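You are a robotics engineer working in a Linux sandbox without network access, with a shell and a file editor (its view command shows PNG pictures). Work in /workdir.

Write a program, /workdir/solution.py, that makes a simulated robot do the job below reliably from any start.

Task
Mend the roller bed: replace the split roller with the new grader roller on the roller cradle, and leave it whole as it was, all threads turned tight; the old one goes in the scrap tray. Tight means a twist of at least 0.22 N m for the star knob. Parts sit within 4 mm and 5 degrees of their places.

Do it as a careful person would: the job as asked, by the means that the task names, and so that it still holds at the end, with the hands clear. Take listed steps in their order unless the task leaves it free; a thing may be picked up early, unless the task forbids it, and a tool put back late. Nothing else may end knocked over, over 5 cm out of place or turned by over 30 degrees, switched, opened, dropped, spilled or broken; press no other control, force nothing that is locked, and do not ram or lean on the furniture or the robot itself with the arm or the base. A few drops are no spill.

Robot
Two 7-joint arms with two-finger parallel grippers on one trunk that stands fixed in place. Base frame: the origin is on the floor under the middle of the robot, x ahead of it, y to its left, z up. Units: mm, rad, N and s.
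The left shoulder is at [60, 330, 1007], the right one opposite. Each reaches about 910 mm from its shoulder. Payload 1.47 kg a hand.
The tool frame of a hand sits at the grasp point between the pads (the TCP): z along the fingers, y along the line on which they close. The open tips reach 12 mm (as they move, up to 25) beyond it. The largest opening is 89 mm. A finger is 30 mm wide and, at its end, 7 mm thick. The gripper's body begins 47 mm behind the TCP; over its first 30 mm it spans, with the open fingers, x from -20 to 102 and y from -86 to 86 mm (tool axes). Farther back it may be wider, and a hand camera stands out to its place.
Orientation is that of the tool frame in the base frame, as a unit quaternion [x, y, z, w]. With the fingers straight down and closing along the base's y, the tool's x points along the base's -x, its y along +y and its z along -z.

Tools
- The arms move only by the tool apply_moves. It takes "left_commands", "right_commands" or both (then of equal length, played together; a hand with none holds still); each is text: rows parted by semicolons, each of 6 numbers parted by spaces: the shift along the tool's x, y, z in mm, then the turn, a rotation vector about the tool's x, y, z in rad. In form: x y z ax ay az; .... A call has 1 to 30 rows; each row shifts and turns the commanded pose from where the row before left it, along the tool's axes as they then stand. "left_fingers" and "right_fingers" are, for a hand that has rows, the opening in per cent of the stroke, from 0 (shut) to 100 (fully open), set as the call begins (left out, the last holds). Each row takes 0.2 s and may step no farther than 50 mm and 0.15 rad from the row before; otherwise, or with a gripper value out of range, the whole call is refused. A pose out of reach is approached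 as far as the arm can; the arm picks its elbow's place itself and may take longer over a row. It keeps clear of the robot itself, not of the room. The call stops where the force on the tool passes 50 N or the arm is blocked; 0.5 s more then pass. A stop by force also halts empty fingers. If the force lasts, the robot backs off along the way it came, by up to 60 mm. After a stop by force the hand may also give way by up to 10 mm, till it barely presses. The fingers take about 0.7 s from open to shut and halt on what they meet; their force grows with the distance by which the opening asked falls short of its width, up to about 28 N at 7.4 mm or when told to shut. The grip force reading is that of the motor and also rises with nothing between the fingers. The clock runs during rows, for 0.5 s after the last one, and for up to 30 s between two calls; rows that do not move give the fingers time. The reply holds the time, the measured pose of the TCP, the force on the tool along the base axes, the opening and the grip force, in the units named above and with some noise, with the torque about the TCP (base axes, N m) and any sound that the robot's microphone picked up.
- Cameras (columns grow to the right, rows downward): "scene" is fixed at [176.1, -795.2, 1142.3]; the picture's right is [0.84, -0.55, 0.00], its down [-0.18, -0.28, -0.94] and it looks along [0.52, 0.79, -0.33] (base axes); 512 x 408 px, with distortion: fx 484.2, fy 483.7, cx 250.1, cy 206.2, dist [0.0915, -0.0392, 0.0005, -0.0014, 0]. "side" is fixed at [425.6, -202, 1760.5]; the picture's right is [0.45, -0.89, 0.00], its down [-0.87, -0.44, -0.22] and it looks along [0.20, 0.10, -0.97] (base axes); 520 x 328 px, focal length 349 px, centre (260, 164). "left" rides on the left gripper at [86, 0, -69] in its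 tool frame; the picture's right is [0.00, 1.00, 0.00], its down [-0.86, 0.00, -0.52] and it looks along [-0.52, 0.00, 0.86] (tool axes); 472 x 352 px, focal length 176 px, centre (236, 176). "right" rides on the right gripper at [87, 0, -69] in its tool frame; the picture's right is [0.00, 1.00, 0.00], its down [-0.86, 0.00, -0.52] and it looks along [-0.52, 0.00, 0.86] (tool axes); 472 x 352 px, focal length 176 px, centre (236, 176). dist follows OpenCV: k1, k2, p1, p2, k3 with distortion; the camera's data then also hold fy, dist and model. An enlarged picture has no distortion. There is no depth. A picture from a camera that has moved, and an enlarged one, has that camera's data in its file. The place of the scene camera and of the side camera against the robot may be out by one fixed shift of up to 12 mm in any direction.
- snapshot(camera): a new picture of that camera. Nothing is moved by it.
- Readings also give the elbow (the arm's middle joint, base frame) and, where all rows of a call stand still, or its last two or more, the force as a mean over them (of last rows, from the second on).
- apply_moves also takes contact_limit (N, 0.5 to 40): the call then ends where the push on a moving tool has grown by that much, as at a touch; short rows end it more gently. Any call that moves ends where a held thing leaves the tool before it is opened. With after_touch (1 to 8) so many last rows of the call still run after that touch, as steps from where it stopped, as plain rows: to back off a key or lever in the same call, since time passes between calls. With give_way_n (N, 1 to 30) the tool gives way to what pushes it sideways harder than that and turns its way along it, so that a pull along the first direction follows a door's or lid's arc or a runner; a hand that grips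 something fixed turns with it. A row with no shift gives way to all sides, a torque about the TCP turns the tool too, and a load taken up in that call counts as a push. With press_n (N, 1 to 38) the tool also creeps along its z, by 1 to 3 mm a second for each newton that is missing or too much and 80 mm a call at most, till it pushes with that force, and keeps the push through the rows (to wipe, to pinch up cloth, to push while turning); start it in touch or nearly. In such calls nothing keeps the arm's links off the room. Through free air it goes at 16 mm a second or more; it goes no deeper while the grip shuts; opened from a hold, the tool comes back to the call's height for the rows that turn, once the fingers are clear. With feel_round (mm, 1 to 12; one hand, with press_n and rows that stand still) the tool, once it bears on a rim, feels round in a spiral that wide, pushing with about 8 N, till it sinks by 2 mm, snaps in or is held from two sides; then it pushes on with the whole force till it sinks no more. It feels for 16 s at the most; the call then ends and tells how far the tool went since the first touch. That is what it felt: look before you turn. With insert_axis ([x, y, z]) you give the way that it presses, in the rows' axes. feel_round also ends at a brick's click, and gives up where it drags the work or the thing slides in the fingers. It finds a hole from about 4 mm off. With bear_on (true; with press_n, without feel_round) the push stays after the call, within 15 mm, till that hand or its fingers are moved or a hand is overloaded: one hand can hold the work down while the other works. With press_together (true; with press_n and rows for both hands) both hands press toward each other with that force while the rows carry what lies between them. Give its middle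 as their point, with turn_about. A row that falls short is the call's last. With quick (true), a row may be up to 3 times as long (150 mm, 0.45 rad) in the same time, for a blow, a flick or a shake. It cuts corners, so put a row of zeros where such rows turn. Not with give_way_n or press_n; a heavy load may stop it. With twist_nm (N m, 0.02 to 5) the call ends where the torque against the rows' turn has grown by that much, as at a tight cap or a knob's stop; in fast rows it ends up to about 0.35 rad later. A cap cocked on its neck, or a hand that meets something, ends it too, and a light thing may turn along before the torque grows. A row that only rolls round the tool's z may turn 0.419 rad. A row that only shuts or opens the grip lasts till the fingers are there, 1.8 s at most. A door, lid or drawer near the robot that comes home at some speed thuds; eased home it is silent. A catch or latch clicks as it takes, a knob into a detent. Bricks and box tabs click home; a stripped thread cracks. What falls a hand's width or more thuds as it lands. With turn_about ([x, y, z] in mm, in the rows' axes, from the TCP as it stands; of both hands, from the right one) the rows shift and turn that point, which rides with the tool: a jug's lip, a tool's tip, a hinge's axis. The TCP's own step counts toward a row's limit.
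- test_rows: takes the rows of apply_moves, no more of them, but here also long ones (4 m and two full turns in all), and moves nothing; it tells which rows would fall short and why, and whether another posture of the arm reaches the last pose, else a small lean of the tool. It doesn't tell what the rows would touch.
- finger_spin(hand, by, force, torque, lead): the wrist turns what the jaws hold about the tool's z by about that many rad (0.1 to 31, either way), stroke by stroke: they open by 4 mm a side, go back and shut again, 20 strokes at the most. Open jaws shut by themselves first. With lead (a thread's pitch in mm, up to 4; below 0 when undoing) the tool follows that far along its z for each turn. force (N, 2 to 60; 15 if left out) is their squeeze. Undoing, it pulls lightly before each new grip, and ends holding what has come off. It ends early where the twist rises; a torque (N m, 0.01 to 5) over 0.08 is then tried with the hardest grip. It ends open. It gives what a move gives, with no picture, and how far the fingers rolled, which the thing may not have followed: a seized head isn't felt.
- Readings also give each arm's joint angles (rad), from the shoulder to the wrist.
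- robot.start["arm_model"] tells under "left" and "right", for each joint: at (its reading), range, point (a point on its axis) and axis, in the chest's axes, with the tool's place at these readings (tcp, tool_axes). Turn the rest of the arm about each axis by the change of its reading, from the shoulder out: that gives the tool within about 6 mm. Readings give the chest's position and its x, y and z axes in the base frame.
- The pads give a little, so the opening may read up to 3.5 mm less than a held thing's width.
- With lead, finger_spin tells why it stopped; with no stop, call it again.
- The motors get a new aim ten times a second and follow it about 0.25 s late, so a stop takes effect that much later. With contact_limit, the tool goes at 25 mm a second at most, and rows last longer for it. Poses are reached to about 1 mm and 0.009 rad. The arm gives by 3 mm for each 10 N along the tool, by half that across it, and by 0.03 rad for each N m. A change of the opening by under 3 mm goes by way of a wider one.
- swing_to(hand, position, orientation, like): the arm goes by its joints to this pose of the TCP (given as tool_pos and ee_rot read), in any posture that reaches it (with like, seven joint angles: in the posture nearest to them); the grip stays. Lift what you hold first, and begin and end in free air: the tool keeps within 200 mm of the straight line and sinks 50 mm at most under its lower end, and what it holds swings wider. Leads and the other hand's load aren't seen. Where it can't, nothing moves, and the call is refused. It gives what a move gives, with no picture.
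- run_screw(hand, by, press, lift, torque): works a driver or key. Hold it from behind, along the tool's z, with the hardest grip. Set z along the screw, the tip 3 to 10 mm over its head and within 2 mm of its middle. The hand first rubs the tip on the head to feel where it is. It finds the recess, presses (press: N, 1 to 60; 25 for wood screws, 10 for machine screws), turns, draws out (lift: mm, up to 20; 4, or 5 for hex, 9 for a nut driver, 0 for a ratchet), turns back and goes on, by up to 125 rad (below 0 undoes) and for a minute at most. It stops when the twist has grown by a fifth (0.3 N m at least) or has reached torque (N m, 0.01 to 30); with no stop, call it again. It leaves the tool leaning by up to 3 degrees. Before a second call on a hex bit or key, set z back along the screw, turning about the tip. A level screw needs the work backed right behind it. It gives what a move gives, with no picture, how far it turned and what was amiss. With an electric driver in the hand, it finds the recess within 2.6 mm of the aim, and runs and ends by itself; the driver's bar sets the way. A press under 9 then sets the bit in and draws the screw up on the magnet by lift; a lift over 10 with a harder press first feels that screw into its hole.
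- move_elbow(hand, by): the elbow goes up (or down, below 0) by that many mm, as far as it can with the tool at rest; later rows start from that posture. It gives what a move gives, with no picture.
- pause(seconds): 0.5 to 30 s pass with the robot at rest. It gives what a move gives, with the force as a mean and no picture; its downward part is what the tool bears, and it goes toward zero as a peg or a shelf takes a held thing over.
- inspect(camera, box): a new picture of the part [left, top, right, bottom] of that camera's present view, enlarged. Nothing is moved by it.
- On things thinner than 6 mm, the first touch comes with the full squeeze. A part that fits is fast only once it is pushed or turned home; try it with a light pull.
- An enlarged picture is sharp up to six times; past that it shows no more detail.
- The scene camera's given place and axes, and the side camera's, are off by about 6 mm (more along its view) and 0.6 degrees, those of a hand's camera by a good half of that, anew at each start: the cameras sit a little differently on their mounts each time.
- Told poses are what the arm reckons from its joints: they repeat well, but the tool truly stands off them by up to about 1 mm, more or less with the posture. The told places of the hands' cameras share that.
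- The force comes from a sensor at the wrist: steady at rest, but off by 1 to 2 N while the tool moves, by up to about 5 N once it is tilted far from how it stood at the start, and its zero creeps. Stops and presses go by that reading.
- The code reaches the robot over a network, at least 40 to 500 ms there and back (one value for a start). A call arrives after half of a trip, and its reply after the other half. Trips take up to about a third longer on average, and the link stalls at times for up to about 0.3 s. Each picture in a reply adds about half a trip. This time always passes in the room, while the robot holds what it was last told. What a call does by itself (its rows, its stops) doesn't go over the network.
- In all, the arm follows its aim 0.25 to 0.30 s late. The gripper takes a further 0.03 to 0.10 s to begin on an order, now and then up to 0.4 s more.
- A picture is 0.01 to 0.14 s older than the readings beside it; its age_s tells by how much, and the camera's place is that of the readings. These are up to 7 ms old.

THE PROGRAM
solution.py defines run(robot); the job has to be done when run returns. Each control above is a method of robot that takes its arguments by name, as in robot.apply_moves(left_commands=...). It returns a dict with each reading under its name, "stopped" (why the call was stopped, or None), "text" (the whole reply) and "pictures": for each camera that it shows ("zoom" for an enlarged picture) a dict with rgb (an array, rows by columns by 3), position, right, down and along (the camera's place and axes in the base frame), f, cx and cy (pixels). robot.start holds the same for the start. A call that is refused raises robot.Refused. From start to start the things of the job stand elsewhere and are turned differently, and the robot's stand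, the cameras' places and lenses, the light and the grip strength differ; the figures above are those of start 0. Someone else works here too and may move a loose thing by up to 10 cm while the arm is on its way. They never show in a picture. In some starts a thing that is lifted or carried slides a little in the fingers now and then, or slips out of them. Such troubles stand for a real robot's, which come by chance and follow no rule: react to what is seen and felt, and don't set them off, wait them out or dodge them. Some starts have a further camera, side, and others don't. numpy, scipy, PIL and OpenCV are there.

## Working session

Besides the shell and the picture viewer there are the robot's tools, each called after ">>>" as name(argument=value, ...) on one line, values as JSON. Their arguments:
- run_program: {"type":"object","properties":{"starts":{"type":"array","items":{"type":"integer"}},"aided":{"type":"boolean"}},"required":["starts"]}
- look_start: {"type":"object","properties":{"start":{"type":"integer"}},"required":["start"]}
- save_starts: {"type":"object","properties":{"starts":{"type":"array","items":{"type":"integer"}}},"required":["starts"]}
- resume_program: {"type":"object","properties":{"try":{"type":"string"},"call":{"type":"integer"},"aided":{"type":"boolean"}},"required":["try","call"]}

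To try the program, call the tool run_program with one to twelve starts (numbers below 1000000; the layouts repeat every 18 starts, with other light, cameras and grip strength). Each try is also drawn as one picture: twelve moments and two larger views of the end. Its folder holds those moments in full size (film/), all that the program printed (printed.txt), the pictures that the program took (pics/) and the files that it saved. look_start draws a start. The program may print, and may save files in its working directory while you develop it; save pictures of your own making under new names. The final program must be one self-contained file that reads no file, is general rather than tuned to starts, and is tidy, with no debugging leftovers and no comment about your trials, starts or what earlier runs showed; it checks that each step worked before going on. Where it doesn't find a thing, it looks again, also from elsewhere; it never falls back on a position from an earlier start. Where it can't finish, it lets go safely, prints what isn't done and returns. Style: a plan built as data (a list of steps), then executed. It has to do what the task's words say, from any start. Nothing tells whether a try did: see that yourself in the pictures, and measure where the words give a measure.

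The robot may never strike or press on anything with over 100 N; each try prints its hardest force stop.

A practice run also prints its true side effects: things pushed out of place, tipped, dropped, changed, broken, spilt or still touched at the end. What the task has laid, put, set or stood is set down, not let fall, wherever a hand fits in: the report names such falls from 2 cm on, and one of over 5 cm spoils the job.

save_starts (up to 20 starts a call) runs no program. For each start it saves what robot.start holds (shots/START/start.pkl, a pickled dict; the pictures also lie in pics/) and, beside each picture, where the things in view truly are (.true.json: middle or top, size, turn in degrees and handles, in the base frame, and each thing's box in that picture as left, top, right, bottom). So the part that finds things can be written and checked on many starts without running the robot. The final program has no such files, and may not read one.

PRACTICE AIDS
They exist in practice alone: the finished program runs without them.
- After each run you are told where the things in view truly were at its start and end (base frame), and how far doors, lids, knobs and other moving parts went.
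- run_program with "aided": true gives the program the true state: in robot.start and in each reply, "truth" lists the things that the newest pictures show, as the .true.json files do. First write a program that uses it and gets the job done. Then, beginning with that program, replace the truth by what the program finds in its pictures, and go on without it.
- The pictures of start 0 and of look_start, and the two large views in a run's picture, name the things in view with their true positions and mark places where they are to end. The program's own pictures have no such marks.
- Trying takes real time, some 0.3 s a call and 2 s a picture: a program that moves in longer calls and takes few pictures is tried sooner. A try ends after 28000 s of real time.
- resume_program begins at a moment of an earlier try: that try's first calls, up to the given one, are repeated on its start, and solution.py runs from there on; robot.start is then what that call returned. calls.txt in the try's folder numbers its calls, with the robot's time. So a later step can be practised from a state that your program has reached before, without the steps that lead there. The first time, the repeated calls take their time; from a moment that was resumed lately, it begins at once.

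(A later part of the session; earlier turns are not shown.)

```bash
cd /workdir && cat src/see.py src/eyes.py
```

```text
# ---------------------------------------------------------------- pictures

TABLE_COLOUR = np.array([215.0, 192.0, 155.0])      # pictures are balanced to make the table look like this


def ramp(value, low, high):
    return np.clip((value - low) / (high - low), 0, 1)


def likeness(rgb, colour):
    """How much pixels look like a colour, from 0 to 1."""
    red, green, blue = np.moveaxis(rgb, -1, 0) + 6
    warm, rosy, light = (red - blue) / (red + blue), (red - green) / (red + green), (red + green + blue) / 580
    neutral = ramp(warm, 0.14, 0.04) * ramp(warm, -0.25, -0.15) * ramp(rosy, -0.12, -0.07)
    return {
        'blue': lambda: ramp(warm, -0.12, -0.35),
        'red': lambda: ramp(rosy, 0.09, 0.2) * ramp(blue / green, 0.7, 0.85),
        'yellow': lambda: ramp(warm, 0.26, 0.42) * ramp(rosy, -0.02, 0.04) * ramp(blue / green, 0.7, 0.58),
        'table': lambda: ramp(abs(warm - 0.17), 0.12, 0.08) * ramp(abs(rosy - 0.055), 0.06, 0.04) * ramp(light, 0.4, 0.6),
        'silver': lambda: neutral * ramp(light, 0.2, 0.8),
        'hole': lambda: 1 - neutral * ramp(light, 0.2, 0.8),
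        'grey': lambda: neutral * ramp(light, 0.15, 0.3) * ramp(light, 1.05, 0.85),
        'dark': lambda: ramp(light, 0.9, 0.35) * ramp(abs(warm), 0.35, 0.2) * ramp(abs(rosy), 0.2, 0.1),
    }[colour]()


def paint(size, hulls):
    """A mask of the convex hulls of some sets of pixels."""
    mask = np.zeros(size, np.uint8)
    for pixels in hulls:
        cv2.fillConvexPoly(mask, cv2.convexHull(np.round(16 * pixels).astype(np.int32)), 1, shift=4)
    return mask


def sample(image, pixels):
    return cv2.remap(image, pixels.astype(np.float32), None, cv2.INTER_LINEAR)


class View:
    """A picture from a hand's camera."""

    def __init__(self, picture, arm, gain, mount):
        self.side, self.tool, self.camera = arm.side, arm.pose, arm.pose @ mount
        self.rgb = (picture['rgb'] * gain).astype(np.float32)
        self.f, self.centre = picture['f'], np.array([picture['cx'], picture['cy']]) - 0.5
        self.hand = placed(arm.pose, hand_shape(arm.opening))

    def project(self, points):
        """The pixels of points that are given in the camera's frame."""
        return self.centre + self.f * points[..., :2] / np.maximum(points[..., 2:], 5.0)

    def clear(self, hidden=()):
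        """The pixels in which neither the hand nor a further shape is in the way."""
        shape = placed(inverse(self.camera), self.hand + list(hidden))
        return 1 - paint(self.rgb.shape[:2], [self.project(piece) for _, pieces in shape for piece in pieces])

    def plan(self, colour, points, clear):
        """Whether the picture shows a colour at some points: from -0.5 to 0.5, and 0 where it cannot tell."""
        pixels = self.project(apply(inverse(self.camera), points))
        return (likeness(sample(self.rgb, pixels), colour) - 0.5) * sample(clear, pixels)

    def outline(self, pieces):
        """Points along the outline of convex pieces, with the outward normals in the picture."""
        corners, points, normals = [self.project(piece) for piece in pieces], [], []
        for piece, pixels in zip(pieces, corners):
            start = cv2.convexHull(pixels.astype(np.float32), returnPoints=False)[:, 0]
            end = np.roll(start, -1)
            side = pixels[end] - pixels[start]
            length = np.linalg.norm(side, axis=1) + 1e-9
            walk = np.interp(np.arange(0, length.sum() - 1e-6, 2.5), np.r_[0, np.cumsum(length)], np.arange(len(start) + 1))
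            index, share = walk.astype(int), walk[:, None] % 1
            first, last = piece[start[index]], piece[end[index]]
            share = share * first[:, 2:] / (share * first[:, 2:] + (1 - share) * last[:, 2:])
            points.append(first + share * (last - first))
            normals.append(side[index, ::-1] * (1, -1) / length[index, None])
        points, normals = np.vstack(points), np.vstack(normals)
        pixels = self.project(points)
        keep = np.all((pixels > 0) & (pixels < self.rgb.shape[1::-1]), axis=1)
        if keep.any():
            keep[keep] = sample(paint(self.rgb.shape[:2], corners), (pixels + 1.6 * normals)[None, keep])[0] == 0
        return points[keep], normals[keep]

    def edges(self, colour, pieces, pose, reach, clear):
        """For each visible point of an outline (pose: in the camera's frame), the colour's edge nearby.

        Gives rows of: the point, its normal, the edge's pixel and how sure the edge is."""
        points, normals = self.outline([apply(pose, piece) for piece in pieces])
        if not len(points):
            return np.zeros((0, 8))
        offsets = np.arange(-reach - 2.5, reach + 2.6, 0.5)
        pixels, middle = self.project(points), len(offsets) // 2
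        lines = pixels[:, None] + offsets[:, None] * normals[:, None]
        rgb, free = sample(self.rgb, lines), sample(clear, lines)
        like, slope = likeness(rgb, colour), np.linalg.norm(rgb[:, 2:] - rgb[:, :-2], axis=-1)
        before, here, after = slope[:, 3:-5], slope[:, 4:-4], slope[:, 5:-3]
        sure = ramp(like[:, 1:-9] - like[:, 9:-1], 0, 0.6) * ramp(here, 3, 15) * free[:, :-10] * free[:, 10:]
        sure *= (here >= before) & (here > after)
        pick = np.arange(len(points)), np.argmax(sure * np.sqrt(here) / (1 + (offsets[5:-5] / reach) ** 2), axis=1)
        peak = 0.25 * (before - after)[pick] / np.minimum((before + after - 2 * here)[pick], -1e-6)
        found = pixels + (offsets[5:-5][pick[1]] + np.clip(peak, -0.25, 0.25))[:, None] * normals
        rows = np.c_[apply(inverse(pose), points), normals, found, sure[pick]]
        return rows[free[:, middle - 5] & free[:, middle + 5] > 0]

    def misfit(self, edges, pose):
        """How many pixels an outline at this pose lies off its edges."""
        return np.sum((self.project(apply(pose, edges[:, :3])) - edges[:, 5:7]) * edges[:, 3:5], axis=1)


def support(sights, shape, pose):
    """The share of a shape's outline that the (view, clear) pairs bear out; a glimpse counts for little."""
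    shares = []
    for colour, pieces in shape:
        agreed = []
        for view, clear in sights:
            seen = inverse(view.camera) @ pose
            edges = view.edges(colour, pieces, seen, 2.5, clear)
            agreed.extend(edges[:, 7] * np.exp(-(view.misfit(edges, seen) / 1.3) ** 2))
        shares.append(sum(agreed) / (len(agreed) + (3 if colour == 'hole' else 12)))
    return float(np.prod(shares) ** (1 / len(shares)))


def small(step):
    """A pose from a shift and a rotation vector."""
    return shift(*step[:3]) @ turn(*step[3:])


def adjust(targets, place, spread, reaches):
    """The step that lays outlines on the pictures' edges, each number kept near 0 according to its spread.

    The targets are (view, shape, clear); place(step) gives their poses in their cameras' frames."""
    spread = np.asarray(spread, float)
    x = np.zeros(len(spread))
    for reach in reaches:
        groups = [[view.edges(*group, pose, reach, clear) for group in shape]
                  for (view, shape, clear), pose in zip(targets, place(x * spread))]
        edges = [np.vstack(rows) for rows in groups]
        sure = np.concatenate([part[:, 7] / math.sqrt(1 + len(part) / 10) for rows in groups for part in rows])

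        def misfit(x):
            return np.concatenate([target[0].misfit(rows, pose)
                                   for target, rows, pose in zip(targets, edges, place(x * spread))])
        slopes = np.column_stack([(misfit(x + 0.01 * unit) - misfit(x)) / 0.01 for unit in np.eye(len(x))])
        base = misfit(x) - slopes @ x
        for scale in np.geomspace(reach, reach / 4, 8):
            weighted = 4 * slopes.T * sure / (1 + ((base + slopes @ x) / scale) ** 2) ** 2
            x = np.linalg.solve(weighted @ slopes + np.eye(len(x)), -weighted @ base)
    return x * spread


def refine(sights, shape, pose, spread, reaches=(8, 5, 2.5, 2.5)):
    """A pose fitted to some (view, clear) pairs, and how well they bear it out: (support, pose)."""
    seen = [inverse(view.camera) @ pose for view, _ in sights]
    pose = pose @ small(adjust([(view, shape, clear) for view, clear in sights],
                               lambda step: np.array(seen) @ small(step), spread, reaches))
    return support(sights, shape, pose), pose


def best(fits):
    return max(fits, key=lambda fit: fit[0], default=(0.0, None))


def ground(cell):
    """A grid over the floor in front of the robot."""
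    return np.stack(np.meshgrid(np.arange(300, 1100, cell), np.arange(-800, 800, cell), 0.0, indexing='ij'), -1)[:, :, 0]


def candidates(sights, shape, height, yaws, cell=2.5, count=3, region=True):
    """Where the (view, clear) pairs show a shape's colours as from above: [(score, pose)], best first."""
    grid, shape = ground(cell), merged(shape)
    plans = [sum(view.plan(colour, grid + (0, 0, height + np.vstack(pieces)[:, 2].mean()), clear) for view, clear in sights)
             for colour, pieces in shape]
    radius = int(max(np.linalg.norm(np.vstack(pieces)[:, :2], axis=1).max() for _, pieces in shape) / cell) + 5
    scores = np.zeros((len(yaws), *grid.shape[:2]), np.float32)
    for score, yaw in zip(scores, yaws):
        for plan, (_, pieces) in zip(plans, placed(turn(z=yaw), shape)):
            inside = paint((2 * radius + 1,) * 2, [radius + piece[:, 1::-1] / cell for piece in pieces])
            border = cv2.dilate(inside, np.ones((5, 5), np.uint8)) - inside
            score += cv2.filter2D(plan.astype(np.float32), -1, inside / inside.sum() - border / border.sum())
    peaks, found = scores.max(axis=0) * region, []
    for _ in range(count):
        row, column = np.unravel_index(np.argmax(peaks), peaks.shape)
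        pose = shift(*grid[row, column, :2], height) @ turn(z=yaws[np.argmax(scores[:, row, column])])
        found.append((float(peaks[row, column]), pose))
        cv2.circle(peaks, (int(column), int(row)), int(14 / cell), -1, -1)
    return found


# ---------------------------------------------------------------- seeing

class Eyes:
    """Finds the bed and the parts in the pictures of the hands' cameras."""

    def __init__(self, robot, bench):
        self.robot, self.bench = robot, bench
        self.gains, self.mounts = {}, {}

    def look(self, arm):
        arm.note(self.robot.pause(seconds=0.5))
        picture = self.robot.snapshot(camera=arm.side)['pictures'][arm.side]
        if arm.side not in self.mounts:
            told = shift(*picture['position'])
            told[:3, :3] = Rotation.from_matrix(np.c_[picture['right'], picture['down'], picture['along']]).as_matrix()
            self.mounts[arm.side] = inverse(arm.pose) @ told
        if arm.side not in self.gains:
            table = picture['rgb'][likeness(picture['rgb'].astype(float), 'table') > 0.5]
            if len(table) > 5000:
                self.gains[arm.side] = TABLE_COLOUR / np.median(table, axis=0)
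        return View(picture, arm, self.gains.get(arm.side, 1.0), self.mounts[arm.side])

    def enlarge(self, arm, view, pose, times):
        """An enlarged picture of the surroundings of a pose."""
        size = np.array(view.rgb.shape[1::-1])
        half = size / (2 * times)
        middle = np.clip(view.project(apply(inverse(view.camera), pose[:3, 3])), half, size - half)
        reply = self.robot.inspect(camera=arm.side, box=[int(value) for value in (*(middle - half), *(middle + half))])
        return View(reply['pictures']['zoom'], arm, self.gains.get(arm.side, 1.0), self.mounts[arm.side])

    # ---- the bed and the table

    @staticmethod
    def whole_bed(slot):
        """The shape of the assembled bed, with the split roller in a slot."""
        shape = []
        for v in SLOTS:
            shape += placed(shift(0, v, AXLE), SplitRoller.shape if v == slot else Roller.shape)
        for u in (-WALL, WALL):
            shape += placed(shift(u, 0, 60) @ turn(z=math.pi / 2), Bar.shape[:1])
            shape += placed(shift(u, 0, 82.5), [('dark', [drum((17, 0), (17, 12.5))])])
        return merged(shape)

    def find_bed(self, views):
        """Find the bed roughly, at whatever height the table has; tells whether it is there."""
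        sights, found = [(view, view.clear()) for view in views], []
        for height in range(650, 851, 25):
            for slot in SLOTS[:2]:
                score, pose = candidates(sights, self.whole_bed(slot), height, np.arange(0, 360, 15) * DEG, 6, 1)[0]
                found.append((score, slot, pose))
        _, slot, pose = max(found, key=lambda entry: entry[0])
        if abs(heading(pose)) > math.pi / 2:
            slot, pose = -slot, pose @ turn(z=math.pi)
        shape = self.whole_bed(slot) + BED_FRAME
        pose = pose @ small(adjust([(view, shape, clear) for view, clear in sights],
                                   lambda step: [inverse(view.camera) @ pose @ small(step) for view in views],
                                   (15, 15, 20, 0, 0, 0.2), (10, 7, 5, 4)))
        self.bench.bed, self.bench.slot = pose, slot
        rollers = self.bench.sound_rollers(np.eye(4))
        return any(refine([sight], rollers, pose, (8, 8, 8, 0, 0, 0.02))[0] > 0.5 for sight in sights)

    def calibrate(self, views):
        """Fit the bed's place and the cameras' mounts to views of the bed and of the open fingers."""
        bench, sides = self.bench, sorted(self.mounts)
        shape = [group for group in self.whole_bed(bench.slot) if group[0] in ('blue', 'silver')] + BED_FRAME
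        targets = [target for view in views for target in
                   ((view, shape, view.clear()), (view, OPEN_FINGERS, np.ones(view.rgb.shape[:2], np.uint8)))]

        def unpack(step):
            return bench.bed @ small(step[:6]), {side: self.mounts[side] @ small(step[6 * k:6 * k + 6])
                                                 for k, side in enumerate(sides, 1)}

        def place(step):
            bed, mounts = unpack(step)
            return [pose for view in views for pose in (inverse(view.tool @ mounts[view.side]) @ bed, inverse(mounts[view.side]))]
        spread = (10, 10, 10, 0, 0, 0.05) + (4, 4, 6, 0.006, 0.006, 0.006) * len(sides)
        bench.bed, self.mounts = unpack(adjust(targets, place, spread, (20, 12, 8, 5, 2.5, 2.5)))
        for view in views:
            view.camera = view.tool @ self.mounts[view.side]
        rollers = bench.sound_rollers(np.eye(4))
        return all(support([(view, view.clear()) for view in views if view.side == side], rollers, bench.bed) > 0.5
                   for side in sides)

    def find_table(self, views):
        """Find the outline of the table top, and how far behind the bed the leaflet stands."""
        bench = self.bench
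        grid = ground(5) + (0, 0, bench.level)

        def patches(colour):
            mask = np.any([view.plan(colour, grid, view.clear()) > 0.1 for view in views], axis=0)
            mask = cv2.morphologyEx(mask.astype(np.uint8), cv2.MORPH_OPEN, np.ones((5, 5), np.uint8))
            count, labels = cv2.connectedComponents(mask)
            return [grid[labels == label] for label in range(1, count)]
        bench.table = ConvexHull(max(patches('table'), key=len)[:, :2]).equations
        behind = [apply(inverse(bench.bed), patch)[:, 0].min() for patch in patches('silver') if len(patch) > 150]
        bench.back = min([u for u in behind if u > 110] + [300.0])

    def register(self, arm, view, held):
        """Take out the error of the arm's own reckoning, from where its camera sees the bed's rollers."""
        bench = self.bench
        hidden = [group for part in bench.parts.values() if part is held or part.seated and not isinstance(part, Roller)
                  for group in placed(part.pose, part.hull())]
        rollers = bench.sound_rollers(np.eye(4))
        share, bed = refine([(view, view.clear(hidden))], rollers, bench.bed, (2, 2, 2, 0, 0, 0.001), (6, 4, 2.5))
        error = (bench.bed - bed)[:3, 3] * (1, 1, 0)
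        SPY.say('register', share, (bench.bed - bed)[:3, 3], arm.error)
        if share > 0.3 and np.linalg.norm(arm.error + error) < 4:
            arm.correct(error)

    # ---- the parts

    def sights(self, views, part, held):
        """Each view with the pixels in which a part may show: neither the hand nor its like is there."""
        bench = self.bench
        hidden = bench.sound_rollers(bench.bed) if type(part) is Roller else []
        for other in bench.parts.values():
            if other is not part and other.pose is not None and (other is held or type(other) is type(part)):
                hidden += placed(other.pose, other.hull())
        return [(view, view.clear(hidden)) for view in views]

    def confirm(self, view, part):
        """Tell whether a part lies level at about the place where it should, and note just where."""
        sights = self.sights([view], part, None)
        share, pose = best(refine(sights, part.shape, levelled(part.pose) @ turn(z=spin), (8, 8, 0.5, 0.01, 0.01, 0.2))
                           for spin in part.spins)
        SPY.say('confirm', part.name, share, pose[:3, 3], heading(pose) / DEG)
        if share > 0.5:
            self.bench.note(part, pose)
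        return share > 0.5

    def find(self, views, part, least, held=None):
        """Look for a part anywhere and in any lie; note its pose if the pictures bear it out well enough."""
        bench, sights = self.bench, self.sights(views, part, held)
        region = bench.in_front(ground(2.5))
        spots = [spot for level in part.levels
                 for spot in candidates(sights, part.shape[:1], bench.level + level, part.yaws, region=region)]
        starts = []
        for score, spot in sorted(spots, key=lambda spot: -spot[0]):
            if score > 0.15 and len(starts) < 3 and all(distance(spot, start) > 22 for start in starts):
                starts.append(spot)
        spread = np.multiply(part.freedom, 1 if len(views) > 1 else (1, 1, 0.3, 0.1, 0.1, 1))
        fits = [(*refine(sights, shape, start @ lie, spread, (14, 8, 5, 2.5)), shape)
                for start in starts for lie, shape in part.lies()]
        fits = [refine(sights, shape, pose @ turn(z=spin), spread)
                for _, pose, shape in sorted(fits, key=lambda fit: -fit[0])[:6] for spin in part.spins]
        share, pose = best((share * (1 if bench.borne(part, pose) else 0.6), pose) for share, pose in fits)
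        SPY.say('find', part.name, len(views), share, *(() if pose is None else (pose[:3, 3], pose[:3, 2], heading(pose) / DEG)))
        if share > least:
            bench.note(part, pose)
        return share > least

    def grip_on(self, arm, view, part, grip):
        """How the fingers now hold a part that they took with this grip, as far as can be seen."""
        expected, times = view.tool @ inverse(grip), 3 if isinstance(part, Knob) else 1
        if times > 1:
            view = self.enlarge(arm, view, expected, times)
        sights, reaches = [(view, view.clear())], (8 * times, 5 * times, 2.5 * times, 2.5)
        guesses = [shift(z=-drop) @ expected @ turn(y=pitch * DEG) @ turn(z=spin)
                   for drop in (0, 4, 8) for pitch in (0, -8, 8) for spin in part.spins]
        share, pose = best(refine(sights, part.shape, guess, part.play, reaches) for guess in guesses)
        slide = inverse(expected) @ pose
        pitch = math.atan2(slide[0, 2], slide[2, 2])
        SPY.say('in hand', part.name, share, slide[:3, 3], pitch / DEG)
        return inverse(shift(slide[0, 3], 0, slide[2, 3]) @ turn(y=pitch)) @ grip if share > 0.38 else grip
```

```bash
cd /workdir && cat src/bench.py
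```

```text
# ---------------------------------------------------------------- the room and the choice of grips

class Bench:
    """What is known of the table and the things on it."""

    def __init__(self):
        self.bed = None         # the bed's frame: on the table under its middle, x along the rollers
        self.slot = None        # the split roller's place along the walls
        self.table = None       # the lines that bound the table top
        self.back = None        # how far behind the bed's middle the leaflet begins
        self.parts = {}
        self.cradle = None      # the new roller's pose on the cradle
        self.blocked = []       # spots where something unseen was felt
        self.failed = []        # (arm, tool pose) of grips that went wrong

    @property
    def level(self):
        """The height of the table top."""
        return self.bed[2, 3]

    def furnish(self):
        """Enter the parts; those that belong to the bed have their places from it."""
        slot = self.bed @ shift(0, self.slot, AXLE)
        parts = [SplitRoller('split roller', slot, True), Roller('new roller', slot), Tray('scrap tray')]
        for side, u in (('near', -WALL), ('far', WALL)):
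            parts.append(Knob(f'{side} knob', self.bed @ shift(u, 0, 82.5), True))
            parts.append(Bar(f'{side} bar', self.bed @ shift(u, 0, 60) @ turn(z=math.pi / 2), True))
        self.parts = {part.name: part for part in parts}

    def sound_rollers(self, bed):
        """The shape of the rollers that stay in the bed."""
        poses = [bed @ shift(0, v, AXLE) for v in SLOTS if v != self.slot]
        return merged([group for pose in poses for group in placed(pose, Roller.shape)])

    # ---- where things lie

    def inside_table(self, points):
        """How far points lie from the table's edge (below 0: beyond it)."""
        return -(points[..., :2] @ self.table[:, :2].T + self.table[:, 2]).max(axis=-1)

    def in_front(self, points):
        """Which points lie over the table and not behind the leaflet."""
        return (self.inside_table(points) > -10) & (apply(inverse(self.bed), points)[..., 0] < self.back + 30)

    def supports(self, part, pose):
        """What a part at this pose lies in or on, the part itself included."""
        def within(frame, half):
            return frame is not None and np.all(np.abs(apply(inverse(frame), pose[:3, 3])[:2]) < half[:2])
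        found, tray = [part], self.parts['scrap tray']
        if part.in_seat(pose):
            found += ['frame'] + [other for other in self.parts.values() if other.seated]
        places = (('bed', self.bed, (100, 135)), ('cradle', self.cradle, (95, 115)), (tray, tray.pose, tray.half))
        return found + [name for name, frame, half in places if within(frame, half)]

    def borne(self, part, pose):
        """Whether anything would bear a part at this pose."""
        lowest = apply(pose, part.corners())[:, 2].min() - self.level
        if type(part) is Roller and abs(pose[2, 3] - self.level - AXLE) < 6:
            return True
        return lowest > -5 and (lowest < 5 or self.clearance(apply(pose, box_points(part.half)), [part]) < 5)

    def note(self, part, pose):
        """Enter where a part was seen. Level and close to its seat, the table or the cradle, it lies there."""
        supports, height = self.supports(part, pose), pose[2, 3] - self.level
        lying = part.half[2] + TRAY_FLOOR * (self.parts['scrap tray'] in supports[1:])
        part.seated, part.astray = part.in_seat(pose), False
        if part.seated:
            part.pose = at_height(part.seat, pose[2, 3]) if distance(pose, part.seat) > 4 else part.seat
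        elif isinstance(part, Tray):
            part.pose = at_height(levelled(pose), self.level + part.half[2])
        elif part.upright(pose) and abs(height - lying) < 5:
            part.pose = at_height(levelled(pose), self.level + lying)
        elif part.upright(pose) and type(part) is Roller and abs(height - AXLE) < 6 and 'bed' not in supports:
            part.pose = self.cradle = at_height(levelled(pose), self.level + AXLE)
        else:
            lowest = apply(pose, part.corners())[:, 2].min() - self.level
            part.pose, part.astray = shift(z=-lowest if lowest < 3 else 0) @ pose, True

    def clearance(self, points, ignore=()):
        """How far the points stay from all things, and from the stand-up leaflet behind the bed."""
        parts = [part for part in self.parts.values() if part not in ignore and part.pose is not None]
        rollers = [part.pose for part in parts if isinstance(part, Roller) and part.seated]
        boxes = [(part.pose, part.half) for part in parts if not (isinstance(part, Roller) and part.seated)]
        boxes += [(spot, (25, 25, 25)) for spot in self.blocked]
        if 'cradle' not in ignore and self.cradle is not None:
            boxes.append((self.cradle @ shift(z=-25), (95, 115, 30)))
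        if 'frame' not in ignore:
            boxes += [(self.bed, (90, 143, 6))] + [(self.bed @ shift(u), (5, 5, 80)) for u in (-WALL, WALL)]
        if 'bed' not in ignore:
            boxes.append((self.bed, (88, 125, 70)))
        elif 'frame' not in ignore:
            rollers += [self.bed @ shift(0, v, AXLE) for v in SLOTS if v != self.slot]
            boxes += [(self.bed @ shift(u), (8, 122, 50)) for u in (-WALL, WALL)]
            boxes += [(self.bed @ shift(u, v), (3, 3, 66)) for u in (-WALL, WALL) for v in (-114, 114)]
        local = apply(inverse(self.bed), points)
        gaps = [self.back + 0.4 * local[:, 2] - local[:, 0]]
        for pose, half in boxes:
            gaps.append(np.linalg.norm(np.maximum(np.abs(apply(inverse(pose), points)) - half, 0), axis=1))
        for pose in rollers:
            x, y, z = np.abs(apply(inverse(pose), points)).T
            beyond = np.hypot(y, z) - np.interp(x, *zip(*PROFILE)), x - PROFILE[-1][0]
            gaps.append(np.linalg.norm(np.maximum(beyond, 0), axis=0))
        return np.min(gaps)

    # ---- grips

    def strain(self, arm, tool, lift):
        """What speaks against an arm at this pose: reach, a hand that points aside, earlier misses."""
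        spare = min(arm.spare(tool), arm.spare(shift(z=lift) @ tool))
        if spare < 0:
            return math.inf
        yaw, lean, _ = angles(tool)
        aside = abs(wrap(yaw - arm.bearing(tool))) / DEG
        misses = sum(other is arm and separation(tool, missed) < 18 for other, missed in self.failed)
        return aside * (0.1 + 2 * max(0, lean - 42 * DEG)) + 2 * max(0, 15 - spare) + 25 * misses

    def crowding(self, points, ignore):
        """What speaks against a hand among the things, with these points on its outside."""
        room = self.clearance(points, ignore) if points[:, 2].min() > self.level + 1.5 else 0
        return 4 * max(0, 15 - room) if room > 1 else math.inf

    def stroke(self, arm, knob, grip):
        """How far, either side of its bearing, the hand can turn a knob on its stud."""
        top = shift(*knob.seat[:3, 3]) @ shift(z=THREAD + knob.lift)
        reached = 0.0
        for half in np.arange(20, 141, 5) * DEG:
            if min(arm.spare(top @ turn(z=arm.bearing(top) + side * half) @ grip) for side in (-1, 1)) < 10:
                break
            reached = half
        return reached

    def stance(self, arm, part, grip, pose):
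        """The best way for this arm and grip to have the part at a pose: (cost, the part's pose)."""
        if isinstance(part, Knob) and part.in_seat(pose):
            half = self.stroke(arm, part, grip)
            pose = shift(*pose[:3, 3]) @ turn(z=arm.bearing(pose) + (-half if part.seated else half))
            cost = 140 - half / DEG + self.strain(arm, pose @ grip, 0)
            return (cost, pose) if half > 30 * DEG else (math.inf, None)
        hand, ignore = hand_points(part.gap + 4), self.supports(part, pose)
        choices = [(cost + self.strain(arm, stance @ grip, part.lift), stance) for cost, stance in part.stances(pose)]
        return cheapest(choices, lambda stance: self.crowding(apply(stance @ grip, hand), ignore))

    def ways(self, arms, part, *poses):
        """The arms and grips that serve all the poses, best first: (cost, arm, grip)."""
        found = []
        for arm, lean in product(arms, part.leans):
            grip = part.grip(lean * DEG)
            cost = 0.8 * lean + sum(self.stance(arm, part, grip, pose)[0] for pose in poses)
            if cost < math.inf:
                found.append((cost, arm, grip))
        return sorted(found, key=lambda way: way[0])

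    def rescue(self, arms, part):
        """The best way to pick up a part that lies anyhow, so as to lay it down nearer to upright.

        Gives (arm, the part's pose, grip), or None."""
        hand, ignore = hand_points(part.width + 11), self.supports(part, part.pose)
        rests, choices = [(abs(tilt), part.resting(tilt)) for tilt in part.rests], []
        for pose in (part.pose @ frame for frame in part.turns):
            yaw, roll = math.atan2(-pose[0, 1], pose[1, 1]), math.asin(np.clip(pose[2, 1], -1, 1))
            for lean in (0, -15, 15, -25, 30, 45, 60, 67) if abs(roll) < 47 * DEG else ():
                pointing = attitude(yaw, lean * DEG, roll)
                for offset, side, (rank, depth) in product(part.offsets, (0, -11, 11), enumerate(part.depths)):
                    tool = shift(*apply(pose, (offset, 0, part.aim))) @ pointing @ shift(side, 0, depth - TIP)
                    grip = inverse(pose) @ tool
                    tilts = [tilt for tilt, rest in rests if apply(rest @ grip, hand)[:, 2].min() > 1.7]
                    if tilts:
                        cost = 3 * tilts[0] + 0.3 * abs(lean) + abs(roll) / DEG + 0.5 * (abs(offset) + abs(side))
                        choices += [(cost + 8 * rank, (arm, pose, grip)) for arm in arms]

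        def extra(way):
            arm, tool = way[0], way[1] @ way[2]
            return self.strain(arm, tool, part.lift) + self.crowding(apply(tool, hand), ignore)
        return cheapest(choices, extra)[1]

    # ---- places on the table

    def detour(self, start, spot):
        """The way to a spot, counted longer the nearer the spot is to the table's edge."""
        return distance(start, spot) + 10 * max(0, 85 - self.inside_table(spot[:3, 3]))

    def free_spot(self, arm, part, grip):
        """The nearest free place on the table for the part, as upright as this grip allows."""
        others = [other for other in self.parts.values() if other is not part and other.spot is not None]
        body, hand = box_points(part.half), hand_points(part.gap + 4)

        def extra(pose):
            points = apply(pose, body)
            room = self.clearance(points, [part])
            if room < 16 or self.inside_table(points).min() < 20 or any(
                    other.needs(other.spot, points) or part.needs(pose, apply(other.spot, box_points(other.half)))
                    for other in others):
                return math.inf
            cramped = 0 if part.upright(pose) else 10 * max(0, 70 - room)
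            return cramped + 10 * max(0, self.stance(arm, part, grip, pose)[0] - 20)
        for rest in map(part.resting, part.rests):
            if apply(rest @ grip, hand)[:, 2].min() > 1.5:
                start = part.seat if part.upright(rest) else part.pose
                poses = [self.bed @ shift(u, v) @ turn(z=yaw) @ rest for u in range(-130, 131, 13)
                         for v in range(-624, 625, 12) for yaw in part.headings]
                spot = cheapest([(self.detour(start, pose), pose) for pose in poses], extra)[1]
                if spot is not None:
                    return spot
        raise NotDone(f'no free place for the {part.name}')

    def reserve(self, arms, part):
        """Choose where a seated part will lie while it is off."""
        choices = []
        for arm in arms:
            for cost, _, grip in self.ways([arm], part, part.seat)[:1]:
                spot = self.free_spot(arm, part, grip)
                choices.append((cost + 0.06 * self.detour(part.seat, spot), spot))
        if not choices:
            raise NotDone(f'no hand can get at the {part.name}')
        part.spot = min(choices, key=lambda choice: choice[0])[1]


def cheapest(choices, extra):
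    """Of (cost, choice) pairs, the one that is cheapest with its extra cost; (inf, None) if none will do."""
    found = math.inf, None
    for cost, choice in sorted(choices, key=lambda pair: pair[0]):
        if cost >= found[0]:
            break
        cost += extra(choice)
        if cost < found[0]:
            found = cost, choice
    return found
```

```bash
cd /workdir && cat src/job.py
```

```text
# ---------------------------------------------------------------- handling

class Worker:
    """Moves the arms and the parts; one arm works at a time while the other rests."""

    def __init__(self, robot):
        self.robot = robot
        self.arms = [Arm(robot, 'left'), Arm(robot, 'right')]
        self.bench = Bench()
        self.eyes = Eyes(robot, self.bench)
        self.arm = None         # the arm at work
        self.held = None        # the part in its hand
        self.grip = None        # the tool's pose in that part's frame

    # ---- the hand on its way

    def use(self, arm):
        if self.arm not in (None, arm):
            self.rise()
            self.arm.swing(self.arm.rest)
        self.arm = arm

    def rise(self, height=200):
        """Lift the empty hand straight up, to a height above the table."""
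        arm, z = self.arm, self.bench.level + height
        if arm.pose[2, 3] < z:
            arm.follow([arm.within_reach(pose) for pose in arm.line(arm.pose, at_height(arm.pose, z), 30)])

    def check_hold(self):
        part = self.held
        if part is not None:
            part.pose = self.arm.pose @ inverse(self.grip)
            if self.arm.opening < part.width - 6:
                self.held = None
                raise Setback(f'the {part.name} slipped out of the fingers')

    def route(self, goal, points, step, margin):
        """Poses from over the hand to over the goal that keep these points of the tool just clear of things."""
        arm, bench = self.arm, self.bench
        path, heights = [arm.pose] + arm.line(arm.pose, goal, step), []
        for pose in path:
            for z in min(arm.pose[2, 3], goal[2, 3]) + np.arange(0, 200, 4):
                swept = apply(arm.within_reach(at_height(pose, z)), points)
                if swept[:, 2].min() > bench.level + 25 and bench.clearance(swept, [self.held]) > margin:
                    break
            heights.append(z)
        heights[0], heights[-1] = max(heights[0], arm.pose[2, 3]), max(heights[-1], goal[2, 3])
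        apart = np.abs(np.subtract.outer(range(len(path)), range(len(path))))
        heights = np.max(heights - step * np.maximum(apart - 1, 0), axis=1)
        return [arm.within_reach(at_height(pose, z)) for pose, z in zip(path, heights)]

    def travel(self, goal, opening=None):
        """Go up, across and down to a pose, as low as the things on the way allow."""
        arm, part = self.arm, self.held
        points = hand_points(max(arm.opening, opening or 0))
        if part is None:
            if abs(arm.joints[2]) > 0.7:
                self.rise()
                arm.swing(arm.within_reach(at_height(goal, max(arm.pose[2, 3], goal[2, 3]))))
            across = self.route(goal, points, 30, 25)
        else:
            across = self.route(goal, np.vstack([points, apply(inverse(self.grip), box_points(part.half))]), 15, 10)
        legs = (arm.line(arm.pose, across[0], 20), None), (across[1:], opening), (arm.line(across[-1], goal, 20), None)
        for leg, fingers in legs:
            if arm.off(leg[-1]) > 2:
                stopped = arm.follow(leg, fingers)
                self.check_hold()
                if stopped:
                    arm.nudge(z=20, contact_limit=15)
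                    raise Setback(f'the {arm.side} hand met something on its way')
        if opening is not None and abs(arm.opening - opening) > 2:
            arm.follow(opening=opening)

    def align(self, goal):
        """Go a short way through free air, to just this pose."""
        if self.arm.off(goal) > 2:
            self.arm.move(goal, step=15)
        self.check_hold()
        self.arm.settle(goal)

    def lower(self, tool, force, beyond=3.0):
        """Go straight down to a pose, or to a touch; gives the height left above the pose."""
        arm = self.arm
        arm.nudge(z=tool[2, 3] - beyond - arm.pose[2, 3], step=2.5, contact_limit=force)
        self.check_hold()
        return arm.pose[2, 3] - tool[2, 3]

    def lift(self, height):
        """Draw the held part straight up, easing off whenever it catches."""
        arm = self.arm
        top = arm.pose[2, 3] + height
        for _ in range(5):
            stopped = arm.nudge(z=top - arm.pose[2, 3], step=4, contact_limit=16)
            self.check_hold()
            if not stopped:
                return
            arm.nudge(*(0.12 * arm.force[:2]))
        name = self.held.name
        self.release()
        raise Setback(f'the {name} sticks')

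    def release(self):
        part, self.held = self.held, None
        self.arm.follow(opening=part.gap + 2, wait=1)
        self.arm.nudge(z=part.lift, step=8)

    # ---- looking

    def look_down(self, arm, x, y, height, yaw=0.0, lean=30 * DEG):
        """Bring an empty hand's camera over a point of the table."""
        self.use(arm)
        pose = shift(x, y, self.bench.level + height) @ attitude(yaw, lean)
        for _ in range(3):
            pose = arm.within_reach(pose)
        self.travel(pose, opening=STROKE)
        return self.eyes.look(arm)

    def nearer_arm(self, y):
        return min(self.arms, key=lambda arm: abs(y - arm.shoulder[1]) - 250 * (arm is self.arm))

    def locate(self, part):
        """Look from three sides at the place where a part seems to be; tells whether it is there."""
        (x, y), views = part.pose[:2, 3], []
        arm = self.nearer_arm(y)
        for ahead, aside in ((-50, -150), (-170, 0), (-50, 150)):
            views.append(self.look_down(arm, x + ahead, y + arm.sign * aside, 160))
            if isinstance(part, Knob):
                views[-1] = self.eyes.enlarge(arm, views[-1], part.pose, 2)
        return self.eyes.find(views, part, 0.35)

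    def search(self, part):
        """Look for a part where it was last, then over the whole table."""
        places = [(self.bench.bed @ shift(0, v))[:2, 3] for v in (0, -330, 330, -160, 160, -500, 500)]
        if part.pose is not None:
            places = [part.pose[:2, 3]] + sorted(places, key=lambda place: abs(place[1] - part.pose[1, 3]))
        for x, y in places:
            if self.eyes.find([self.look_down(self.nearer_arm(y), x - 80, y, 210)], part, 0.2) and self.locate(part):
                return
        raise NotDone(f'the {part.name} is nowhere to be seen')

    def check(self, part):
        """Look at a part that was just put down; tells whether it lies as it should."""
        self.rise(self.arm.pose[2, 3] + 45 - self.bench.level)
        return not part.astray and self.eyes.confirm(self.eyes.look(self.arm), part)

    # ---- taking and putting

    def seize(self, part, pose, grip):
        """Go in from above with the open fingers and shut them on a part."""
        arm, tool = self.arm, pose @ grip
        above = shift(*28 * (np.array([0, 0, 1]) - tool[2, 1] * tool[:3, 1] * part.astray)) @ tool
        self.bench.failed.append((arm, tool))
        self.align(above)
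        arm.move(tool, step=2.5, contact_limit=6)
        if distance(arm.pose, tool) < 3.5:
            arm.follow(opening=0, wait=1)
            if abs(arm.opening - part.width) < 5:
                self.held, self.grip = part, grip
                self.bench.failed.pop()
                return
            arm.follow(opening=part.gap + 6, wait=1)
        arm.move(above, step=10)
        raise Setback(f'the fingers did not get round the {part.name}')

    def take(self, part, goal, just_seen):
        """Grip a part in a way that suits its goal and lift it clear; tells whether there is such a way."""
        bench = self.bench
        ways = [] if part.astray else bench.ways(self.arms, part, part.pose, *([] if goal is None else [goal]))
        if not ways:
            return False
        _, arm, grip = min(ways, key=lambda way: way[0] - 10 * (way[1] is self.arm))
        self.use(arm)
        planned = bench.stance(arm, part, grip, part.pose)[1]
        self.travel(arm.within_reach(shift(z=70) @ planned @ grip), opening=part.gap + 4 * (not part.seated))
        view = self.eyes.look(arm)
        if part.seated:
            self.eyes.register(arm, view, None)
        elif not self.eyes.confirm(view, part) and not just_seen:
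            raise Setback(f'the {part.name} is not where it was')
        pose = bench.stance(arm, part, grip, part.pose)[1]
        if pose is None:
            raise Setback(f'the {part.name} needs another grip')
        self.seize(part, pose, grip)
        if part.seated and isinstance(part, Knob):
            self.unscrew(part)
        part.seated = False
        self.lift(part.lift)
        return True

    def rescue(self, part):
        """Pick up a part that lies badly, and lay it on the table, upright or nearer to that."""
        way = self.bench.rescue(self.arms, part)
        if way is None:
            raise NotDone(f'no hand can get at the {part.name}')
        arm, pose, grip = way
        on_its_side = isinstance(part, Bar) and abs(pose[:3, 1] @ part.pose[:3, 1]) < 0.5
        SPY.say('rescue', arm.side, angles(pose @ grip) / DEG, 'grip', angles(grip) / DEG, grip[:3, 3], on_its_side)
        self.use(arm)
        self.travel(arm.within_reach(shift(z=50) @ pose @ grip), opening=part.width + 11)
        self.seize(part, pose, grip)
        part.seated = False
        self.lift(part.lift)
        if on_its_side:
            self.hand_over()
        self.park()

    def hand_over(self):
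        """Pass a bar that is held by its top and bottom to the other hand, which takes it by its sides."""
        giver, bar = self.arm, self.held
        taker = next(arm for arm in self.arms if arm is not giver)
        pose = shift(self.bench.bed[0, 3] - 60, 0, self.bench.level + 125) @ turn(x=-giver.sign * math.pi / 4)
        self.travel(pose @ self.grip)
        held_at = apply(self.grip, (0, 0, TIP))[0]
        grip = shift(held_at + (55 if held_at < 10 else -55)) @ bar.grip(0)
        tool = bar.pose @ turn(x=giver.sign * math.pi / 2) @ grip
        taker.move(tool @ shift(z=-40), opening=bar.gap + 8)
        taker.move(tool, step=2.5, contact_limit=6)
        taker.follow(opening=0, wait=1)
        free = taker
        if taker.off(tool) < 6 and abs(taker.opening - bar.width) < 3:
            self.arm, self.grip, free = taker, grip, giver
        free.follow(opening=bar.gap + 8, wait=1)
        free.move(free.pose @ shift(z=-60), step=10)
        free.move(free.rest)
        self.check_hold()
        if free is taker:
            raise Setback(f'the {taker.side} hand did not get hold of the {bar.name}')

    def hover(self, goal):
        """Bring the held part just over its goal and see how it hangs; gives the tool's pose for the goal."""
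        arm, part, bench = self.arm, self.held, self.bench
        pose = bench.stance(arm, part, self.grip, goal)[1]
        if pose is None:
            raise Setback(f'this grip cannot take the {part.name} there')
        self.travel(shift(z=part.lift) @ pose @ self.grip)
        for _ in range(3):
            view, before = self.eyes.look(arm), self.grip
            self.check_hold()
            self.grip = self.eyes.grip_on(arm, view, part, before)
            self.check_hold()
            if part.in_seat(goal):
                self.eyes.register(arm, view, part)
            self.align(shift(z=part.lift) @ pose @ self.grip)
            if separation(inverse(before), inverse(self.grip)) < 4:
                break
        return pose @ self.grip

    def set_down(self, goal):
        """Put the held part on the table or into the tray."""
        part = self.held
        if self.lower(self.hover(goal), 4, beyond=6) > 13:
            self.bench.blocked.append(goal)
            self.lift(part.lift)
            raise Setback(f'something is in the way of the {part.name}')
        self.release()
        self.bench.note(part, part.pose)

    def park(self):
        """Put the held part on a free spot of the table."""
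        part, bench, spot = self.held, self.bench, self.held.spot
        if (spot is None or bench.stance(self.arm, part, self.grip, spot)[1] is None
                or bench.clearance(apply(spot, box_points(part.half)), [part]) < 10):
            spot = bench.free_spot(self.arm, part, self.grip)
            if part.upright(spot):
                part.spot = spot
        self.set_down(spot)

    def insert(self):
        """Lower the held bar or roller into its seat, feeling round if it catches."""
        arm, part = self.arm, self.held
        tool = self.hover(part.seat)
        for along, across, yaw in ((0, 0, 0), (1.5, 0, 0), (-1.5, 0, 0), (0, 1.5, 0), (0, -1.5, 0),
                                   (0, 0, 1), (0, 0, -1)):
            aim = part.seat @ shift(along, across) @ turn(z=yaw * DEG) @ inverse(part.seat) @ tool
            self.align(at_height(aim, arm.pose[2, 3]))
            left = self.lower(aim, 6)
            if left > 1.5:
                arm.nudge(*(0.12 * arm.force[:2]))
                left = self.lower(aim, 12)
            SPY.say('insert', part.name, along, across, yaw, 'left', left, arm.force)
            if left < 2:
                self.release()
                self.bench.note(part, part.seat)
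                return
            self.lift(min(5, part.lift - left + 1))
        self.lift(part.lift - left)
        raise Setback(f'the {part.name} does not go into its seat')

    # ---- the knobs

    def regrip(self, knob, yaw, rise):
        """Let go of a knob on its stud, turn the hand back to yaw and grip again."""
        arm, centre = self.arm, knob.seat[:3, 3]
        tool = shift(*centre) @ shift(z=rise) @ turn(z=yaw) @ self.grip
        back = wrap(yaw - arm.bearing(tool)) - wrap(angles(arm.pose)[0] - arm.bearing(tool))
        arm.swivel(centre, back, step=0.41, opening=knob.gap, wait=1, quick=True)
        if abs(arm.joints[2]) > 1.0:
            arm.note(self.robot.move_elbow(hand=arm.side, by=80))
        if arm.off(tool) > 1:
            arm.move(tool)
        arm.follow(opening=0)
        if abs(arm.opening - knob.width) > 3.5:
            self.release()
            raise Setback(f'the {knob.name} is no longer between the fingers')

    def comes_off(self):
        """Pull lightly at the held knob; it is put back down unless it follows."""
        arm = self.arm
        height = arm.pose[2, 3]
        arm.nudge(z=7, step=2)
        self.check_hold()
        SPY.say('pull', arm.pose[2, 3] - height, arm.force)
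        if arm.pose[2, 3] - height > 3:
            return True
        arm.nudge(z=-7)
        return False

    def unscrew(self, knob):
        arm, centre = self.arm, knob.seat[:3, 3]
        half = self.bench.stroke(arm, knob, self.grip)
        per_stroke, rise = PITCH * half / math.pi, knob.pose[2, 3] - centre[2]
        while rise < 2 * THREAD:
            arm.swivel(centre, 2 * half, per_stroke, 0.3, quick=True)
            rise += per_stroke
            if rise > THREAD - 1 and self.comes_off():
                return
            self.regrip(knob, arm.bearing(knob.seat) - half, min(rise, THREAD))
        self.release()
        raise NotDone(f'the {knob.name} does not come off')

    def screw_on(self):
        """Start the held knob on its stud, run it down and turn it tight."""
        arm, knob = self.arm, self.held
        centre, half = knob.seat[:3, 3], self.bench.stroke(arm, knob, self.grip)
        left = self.lower(self.hover(shift(z=THREAD) @ knob.seat), 4)
        SPY.say('on stud', left, arm.force)
        if left > 3:
            self.lift(knob.lift)
            raise Setback(f'the {knob.name} missed its stud')
        per_stroke = PITCH * half / math.pi
        arm.swivel(centre, -2 * half, -per_stroke - 1)
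        if self.comes_off():
            self.lift(knob.lift)
            raise Setback(f'the {knob.name} did not take the thread')
        self.grip = knob.grip(min(knob.leans, key=lambda lean: abs(lean * DEG - angles(arm.pose)[1])) * DEG)
        first, rise = arm.bearing(knob.seat) + half, THREAD - per_stroke
        while True:
            self.regrip(knob, first, max(rise, 0))
            last = rise < per_stroke + 1
            stopped = arm.swivel(centre, -2 * half, -min(per_stroke, max(rise, 0)),
                                 0.14 if last else 0.3, quick=not last, twist_nm=0.3)
            rise -= per_stroke
            SPY.say('stroke', rise, bool(stopped), arm.force, arm.moment)
            if stopped and rise < 1.5 or rise < -4:
                break
        self.tighten(knob, first)

    def tighten(self, knob, yaw):
        """Turn the knob on until the pads slip, then feel that it holds against a good twist."""
        arm, centre = self.arm, knob.seat[:3, 3]
        for stroke in range(6):
            self.regrip(knob, yaw, 0)
            arm.swivel(centre, -55 * DEG, step=0.06, twist_nm=1.0)
            if stroke > 0:
                self.regrip(knob, yaw, 0)
                knob.tight = bool(arm.swivel(centre, -25 * DEG, step=0.04, twist_nm=0.33))
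                SPY.say('tight', knob.tight, arm.moment)
                if knob.tight:
                    break
        self.release()
        self.bench.note(knob, knob.seat)
        if not knob.tight:
            raise Setback(f'the {knob.name} does not come tight')

    # ---- a whole move

    def bring(self, part, goal, finish, arrived):
        """Take a part and finish with it at its goal; after a setback, find it and begin again."""
        known = True
        for _ in range(16):
            try:
                just_seen = not known
                if not known:
                    if self.held is not None:
                        self.park()
                    self.search(part)
                if arrived():
                    return
                if self.take(part, goal(), just_seen):
                    finish()
                else:
                    self.rescue(part)
                known = part.tight or self.check(part)
            except Setback as setback:
                print(f'Setback: {setback}.')
                SPY.say('SETBACK', setback)
                known = False
        raise NotDone(f'the {part.name} could not be brought to its place')

    def withdraw(self):
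        """Put down what is still in the hand, and take the hand away."""
        try:
            if self.held is not None:
                self.park()
        except (Setback, NotDone, self.robot.Refused):
            if self.held is not None:
                self.arm.nudge(z=self.bench.level - self.arm.pose[2, 3], step=5, contact_limit=5)
                self.release()
        self.use(None)


# ---------------------------------------------------------------- the steps

def survey(worker):
    """Find the bed and the loose things, true up the hand cameras and choose where parts will lie."""
    bench, eyes = worker.bench, worker.eyes
    for x, y, z in ((520, 240, 1060), (480, 400, 1120), (600, 200, 1140)):
        views = []
        for arm in worker.arms:
            arm.swing(shift(x, arm.sign * y, z) @ attitude(0, 30 * DEG))
            views.append(eyes.look(arm))
        if eyes.find_bed(views):
            break
    else:
        raise NotDone('the roller bed is nowhere to be seen')
    eyes.find_table(views)
    worker.arms[1].swing(worker.arms[1].rest)
    for aside in (70, 45):
        for arm in worker.arms:
            for yaw, lean, height in ((-aside, 30, 170), (0, 0, 190), (aside, 30, 170)):
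                x, y = bench.bed[:2, 3] - 50 * np.array([math.cos(yaw * DEG), math.sin(yaw * DEG)])
                views.append(worker.look_down(arm, x, y, height, yaw * DEG, lean * DEG))
        if eyes.calibrate(views):
            break
    else:
        raise NotDone('the views of the roller bed do not agree')
    eyes.find_table(views[:2])
    bench.furnish()
    SPY.say('bed', bench.bed[:3, 3], heading(bench.bed) / DEG, bench.slot, bench.back)
    for name in ('new roller', 'scrap tray'):
        if not eyes.find(views[:2], bench.parts[name], 0.5):
            worker.search(bench.parts[name])
    for name in ('far bar', 'near bar', 'far knob', 'near knob'):
        bench.reserve(worker.arms, bench.parts[name])


def lay_aside(worker, name):
    part = worker.bench.parts[name]
    worker.bring(part, lambda: part.spot, worker.park, lambda: not part.astray and distance(part.pose, part.spot) < 12)


def scrap(worker, name):
    bench, part, tray = worker.bench, worker.bench.parts[name], worker.bench.parts['scrap tray']

    def place():
        return tray.pose @ shift(z=TRAY_FLOOR - tray.half[2] + part.half[2])

    def finish():
        for _ in range(4):
            pose, before = bench.stance(worker.arm, part, worker.grip, place())[1], tray.pose
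            if pose is None:
                break
            worker.travel(worker.arm.within_reach(shift(z=48) @ pose @ worker.grip))
            if not worker.eyes.find([worker.eyes.look(worker.arm)], tray, 0.45, part):
                worker.park()
                worker.search(tray)
                break
            if distance(before, tray.pose) < 10:
                return worker.set_down(place())
        raise Setback('the scrap tray is not where it was')

    def arrived():
        return tray in bench.supports(part, part.pose) and part.pose[2, 3] - bench.level < part.half[2] + 9

    worker.bring(part, place, finish, arrived)


def fit(worker, name):
    part = worker.bench.parts[name]
    worker.bring(part, lambda: part.seat, worker.insert, lambda: part.seated)


def fasten(worker, name):
    knob = worker.bench.parts[name]
    worker.bring(knob, lambda: knob.seat, worker.screw_on, lambda: knob.tight)


PLAN = [
    ('find the bed, the new roller and the scrap tray', survey),
    ('unscrew the near star knob', lay_aside, 'near knob'),
    ('unscrew the far star knob', lay_aside, 'far knob'),
    ('lift off the near keeper bar', lay_aside, 'near bar'),
    ('lift off the far keeper bar', lay_aside, 'far bar'),
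    ('put the split roller in the scrap tray', scrap, 'split roller'),
    ('put the new roller in the bed', fit, 'new roller'),
    ('put the far keeper bar back', fit, 'far bar'),
    ('put the near keeper bar back', fit, 'near bar'),
    ('screw the far star knob on tight', fasten, 'far knob'),
    ('screw the near star knob on tight', fasten, 'near knob'),
]


def run(robot):
    worker = Worker(robot)
    for number, (title, step, *names) in enumerate(PLAN):
        try:
            SPY.say('STEP', title)
            step(worker, *names)
        except (NotDone, Setback, robot.Refused) as reason:
            print(f'Stopped: {reason}. Not done: ' + '; '.join(entry[0] for entry in PLAN[number:]))
            break
    else:
        print('The roller bed is mended.')
    worker.withdraw()
```

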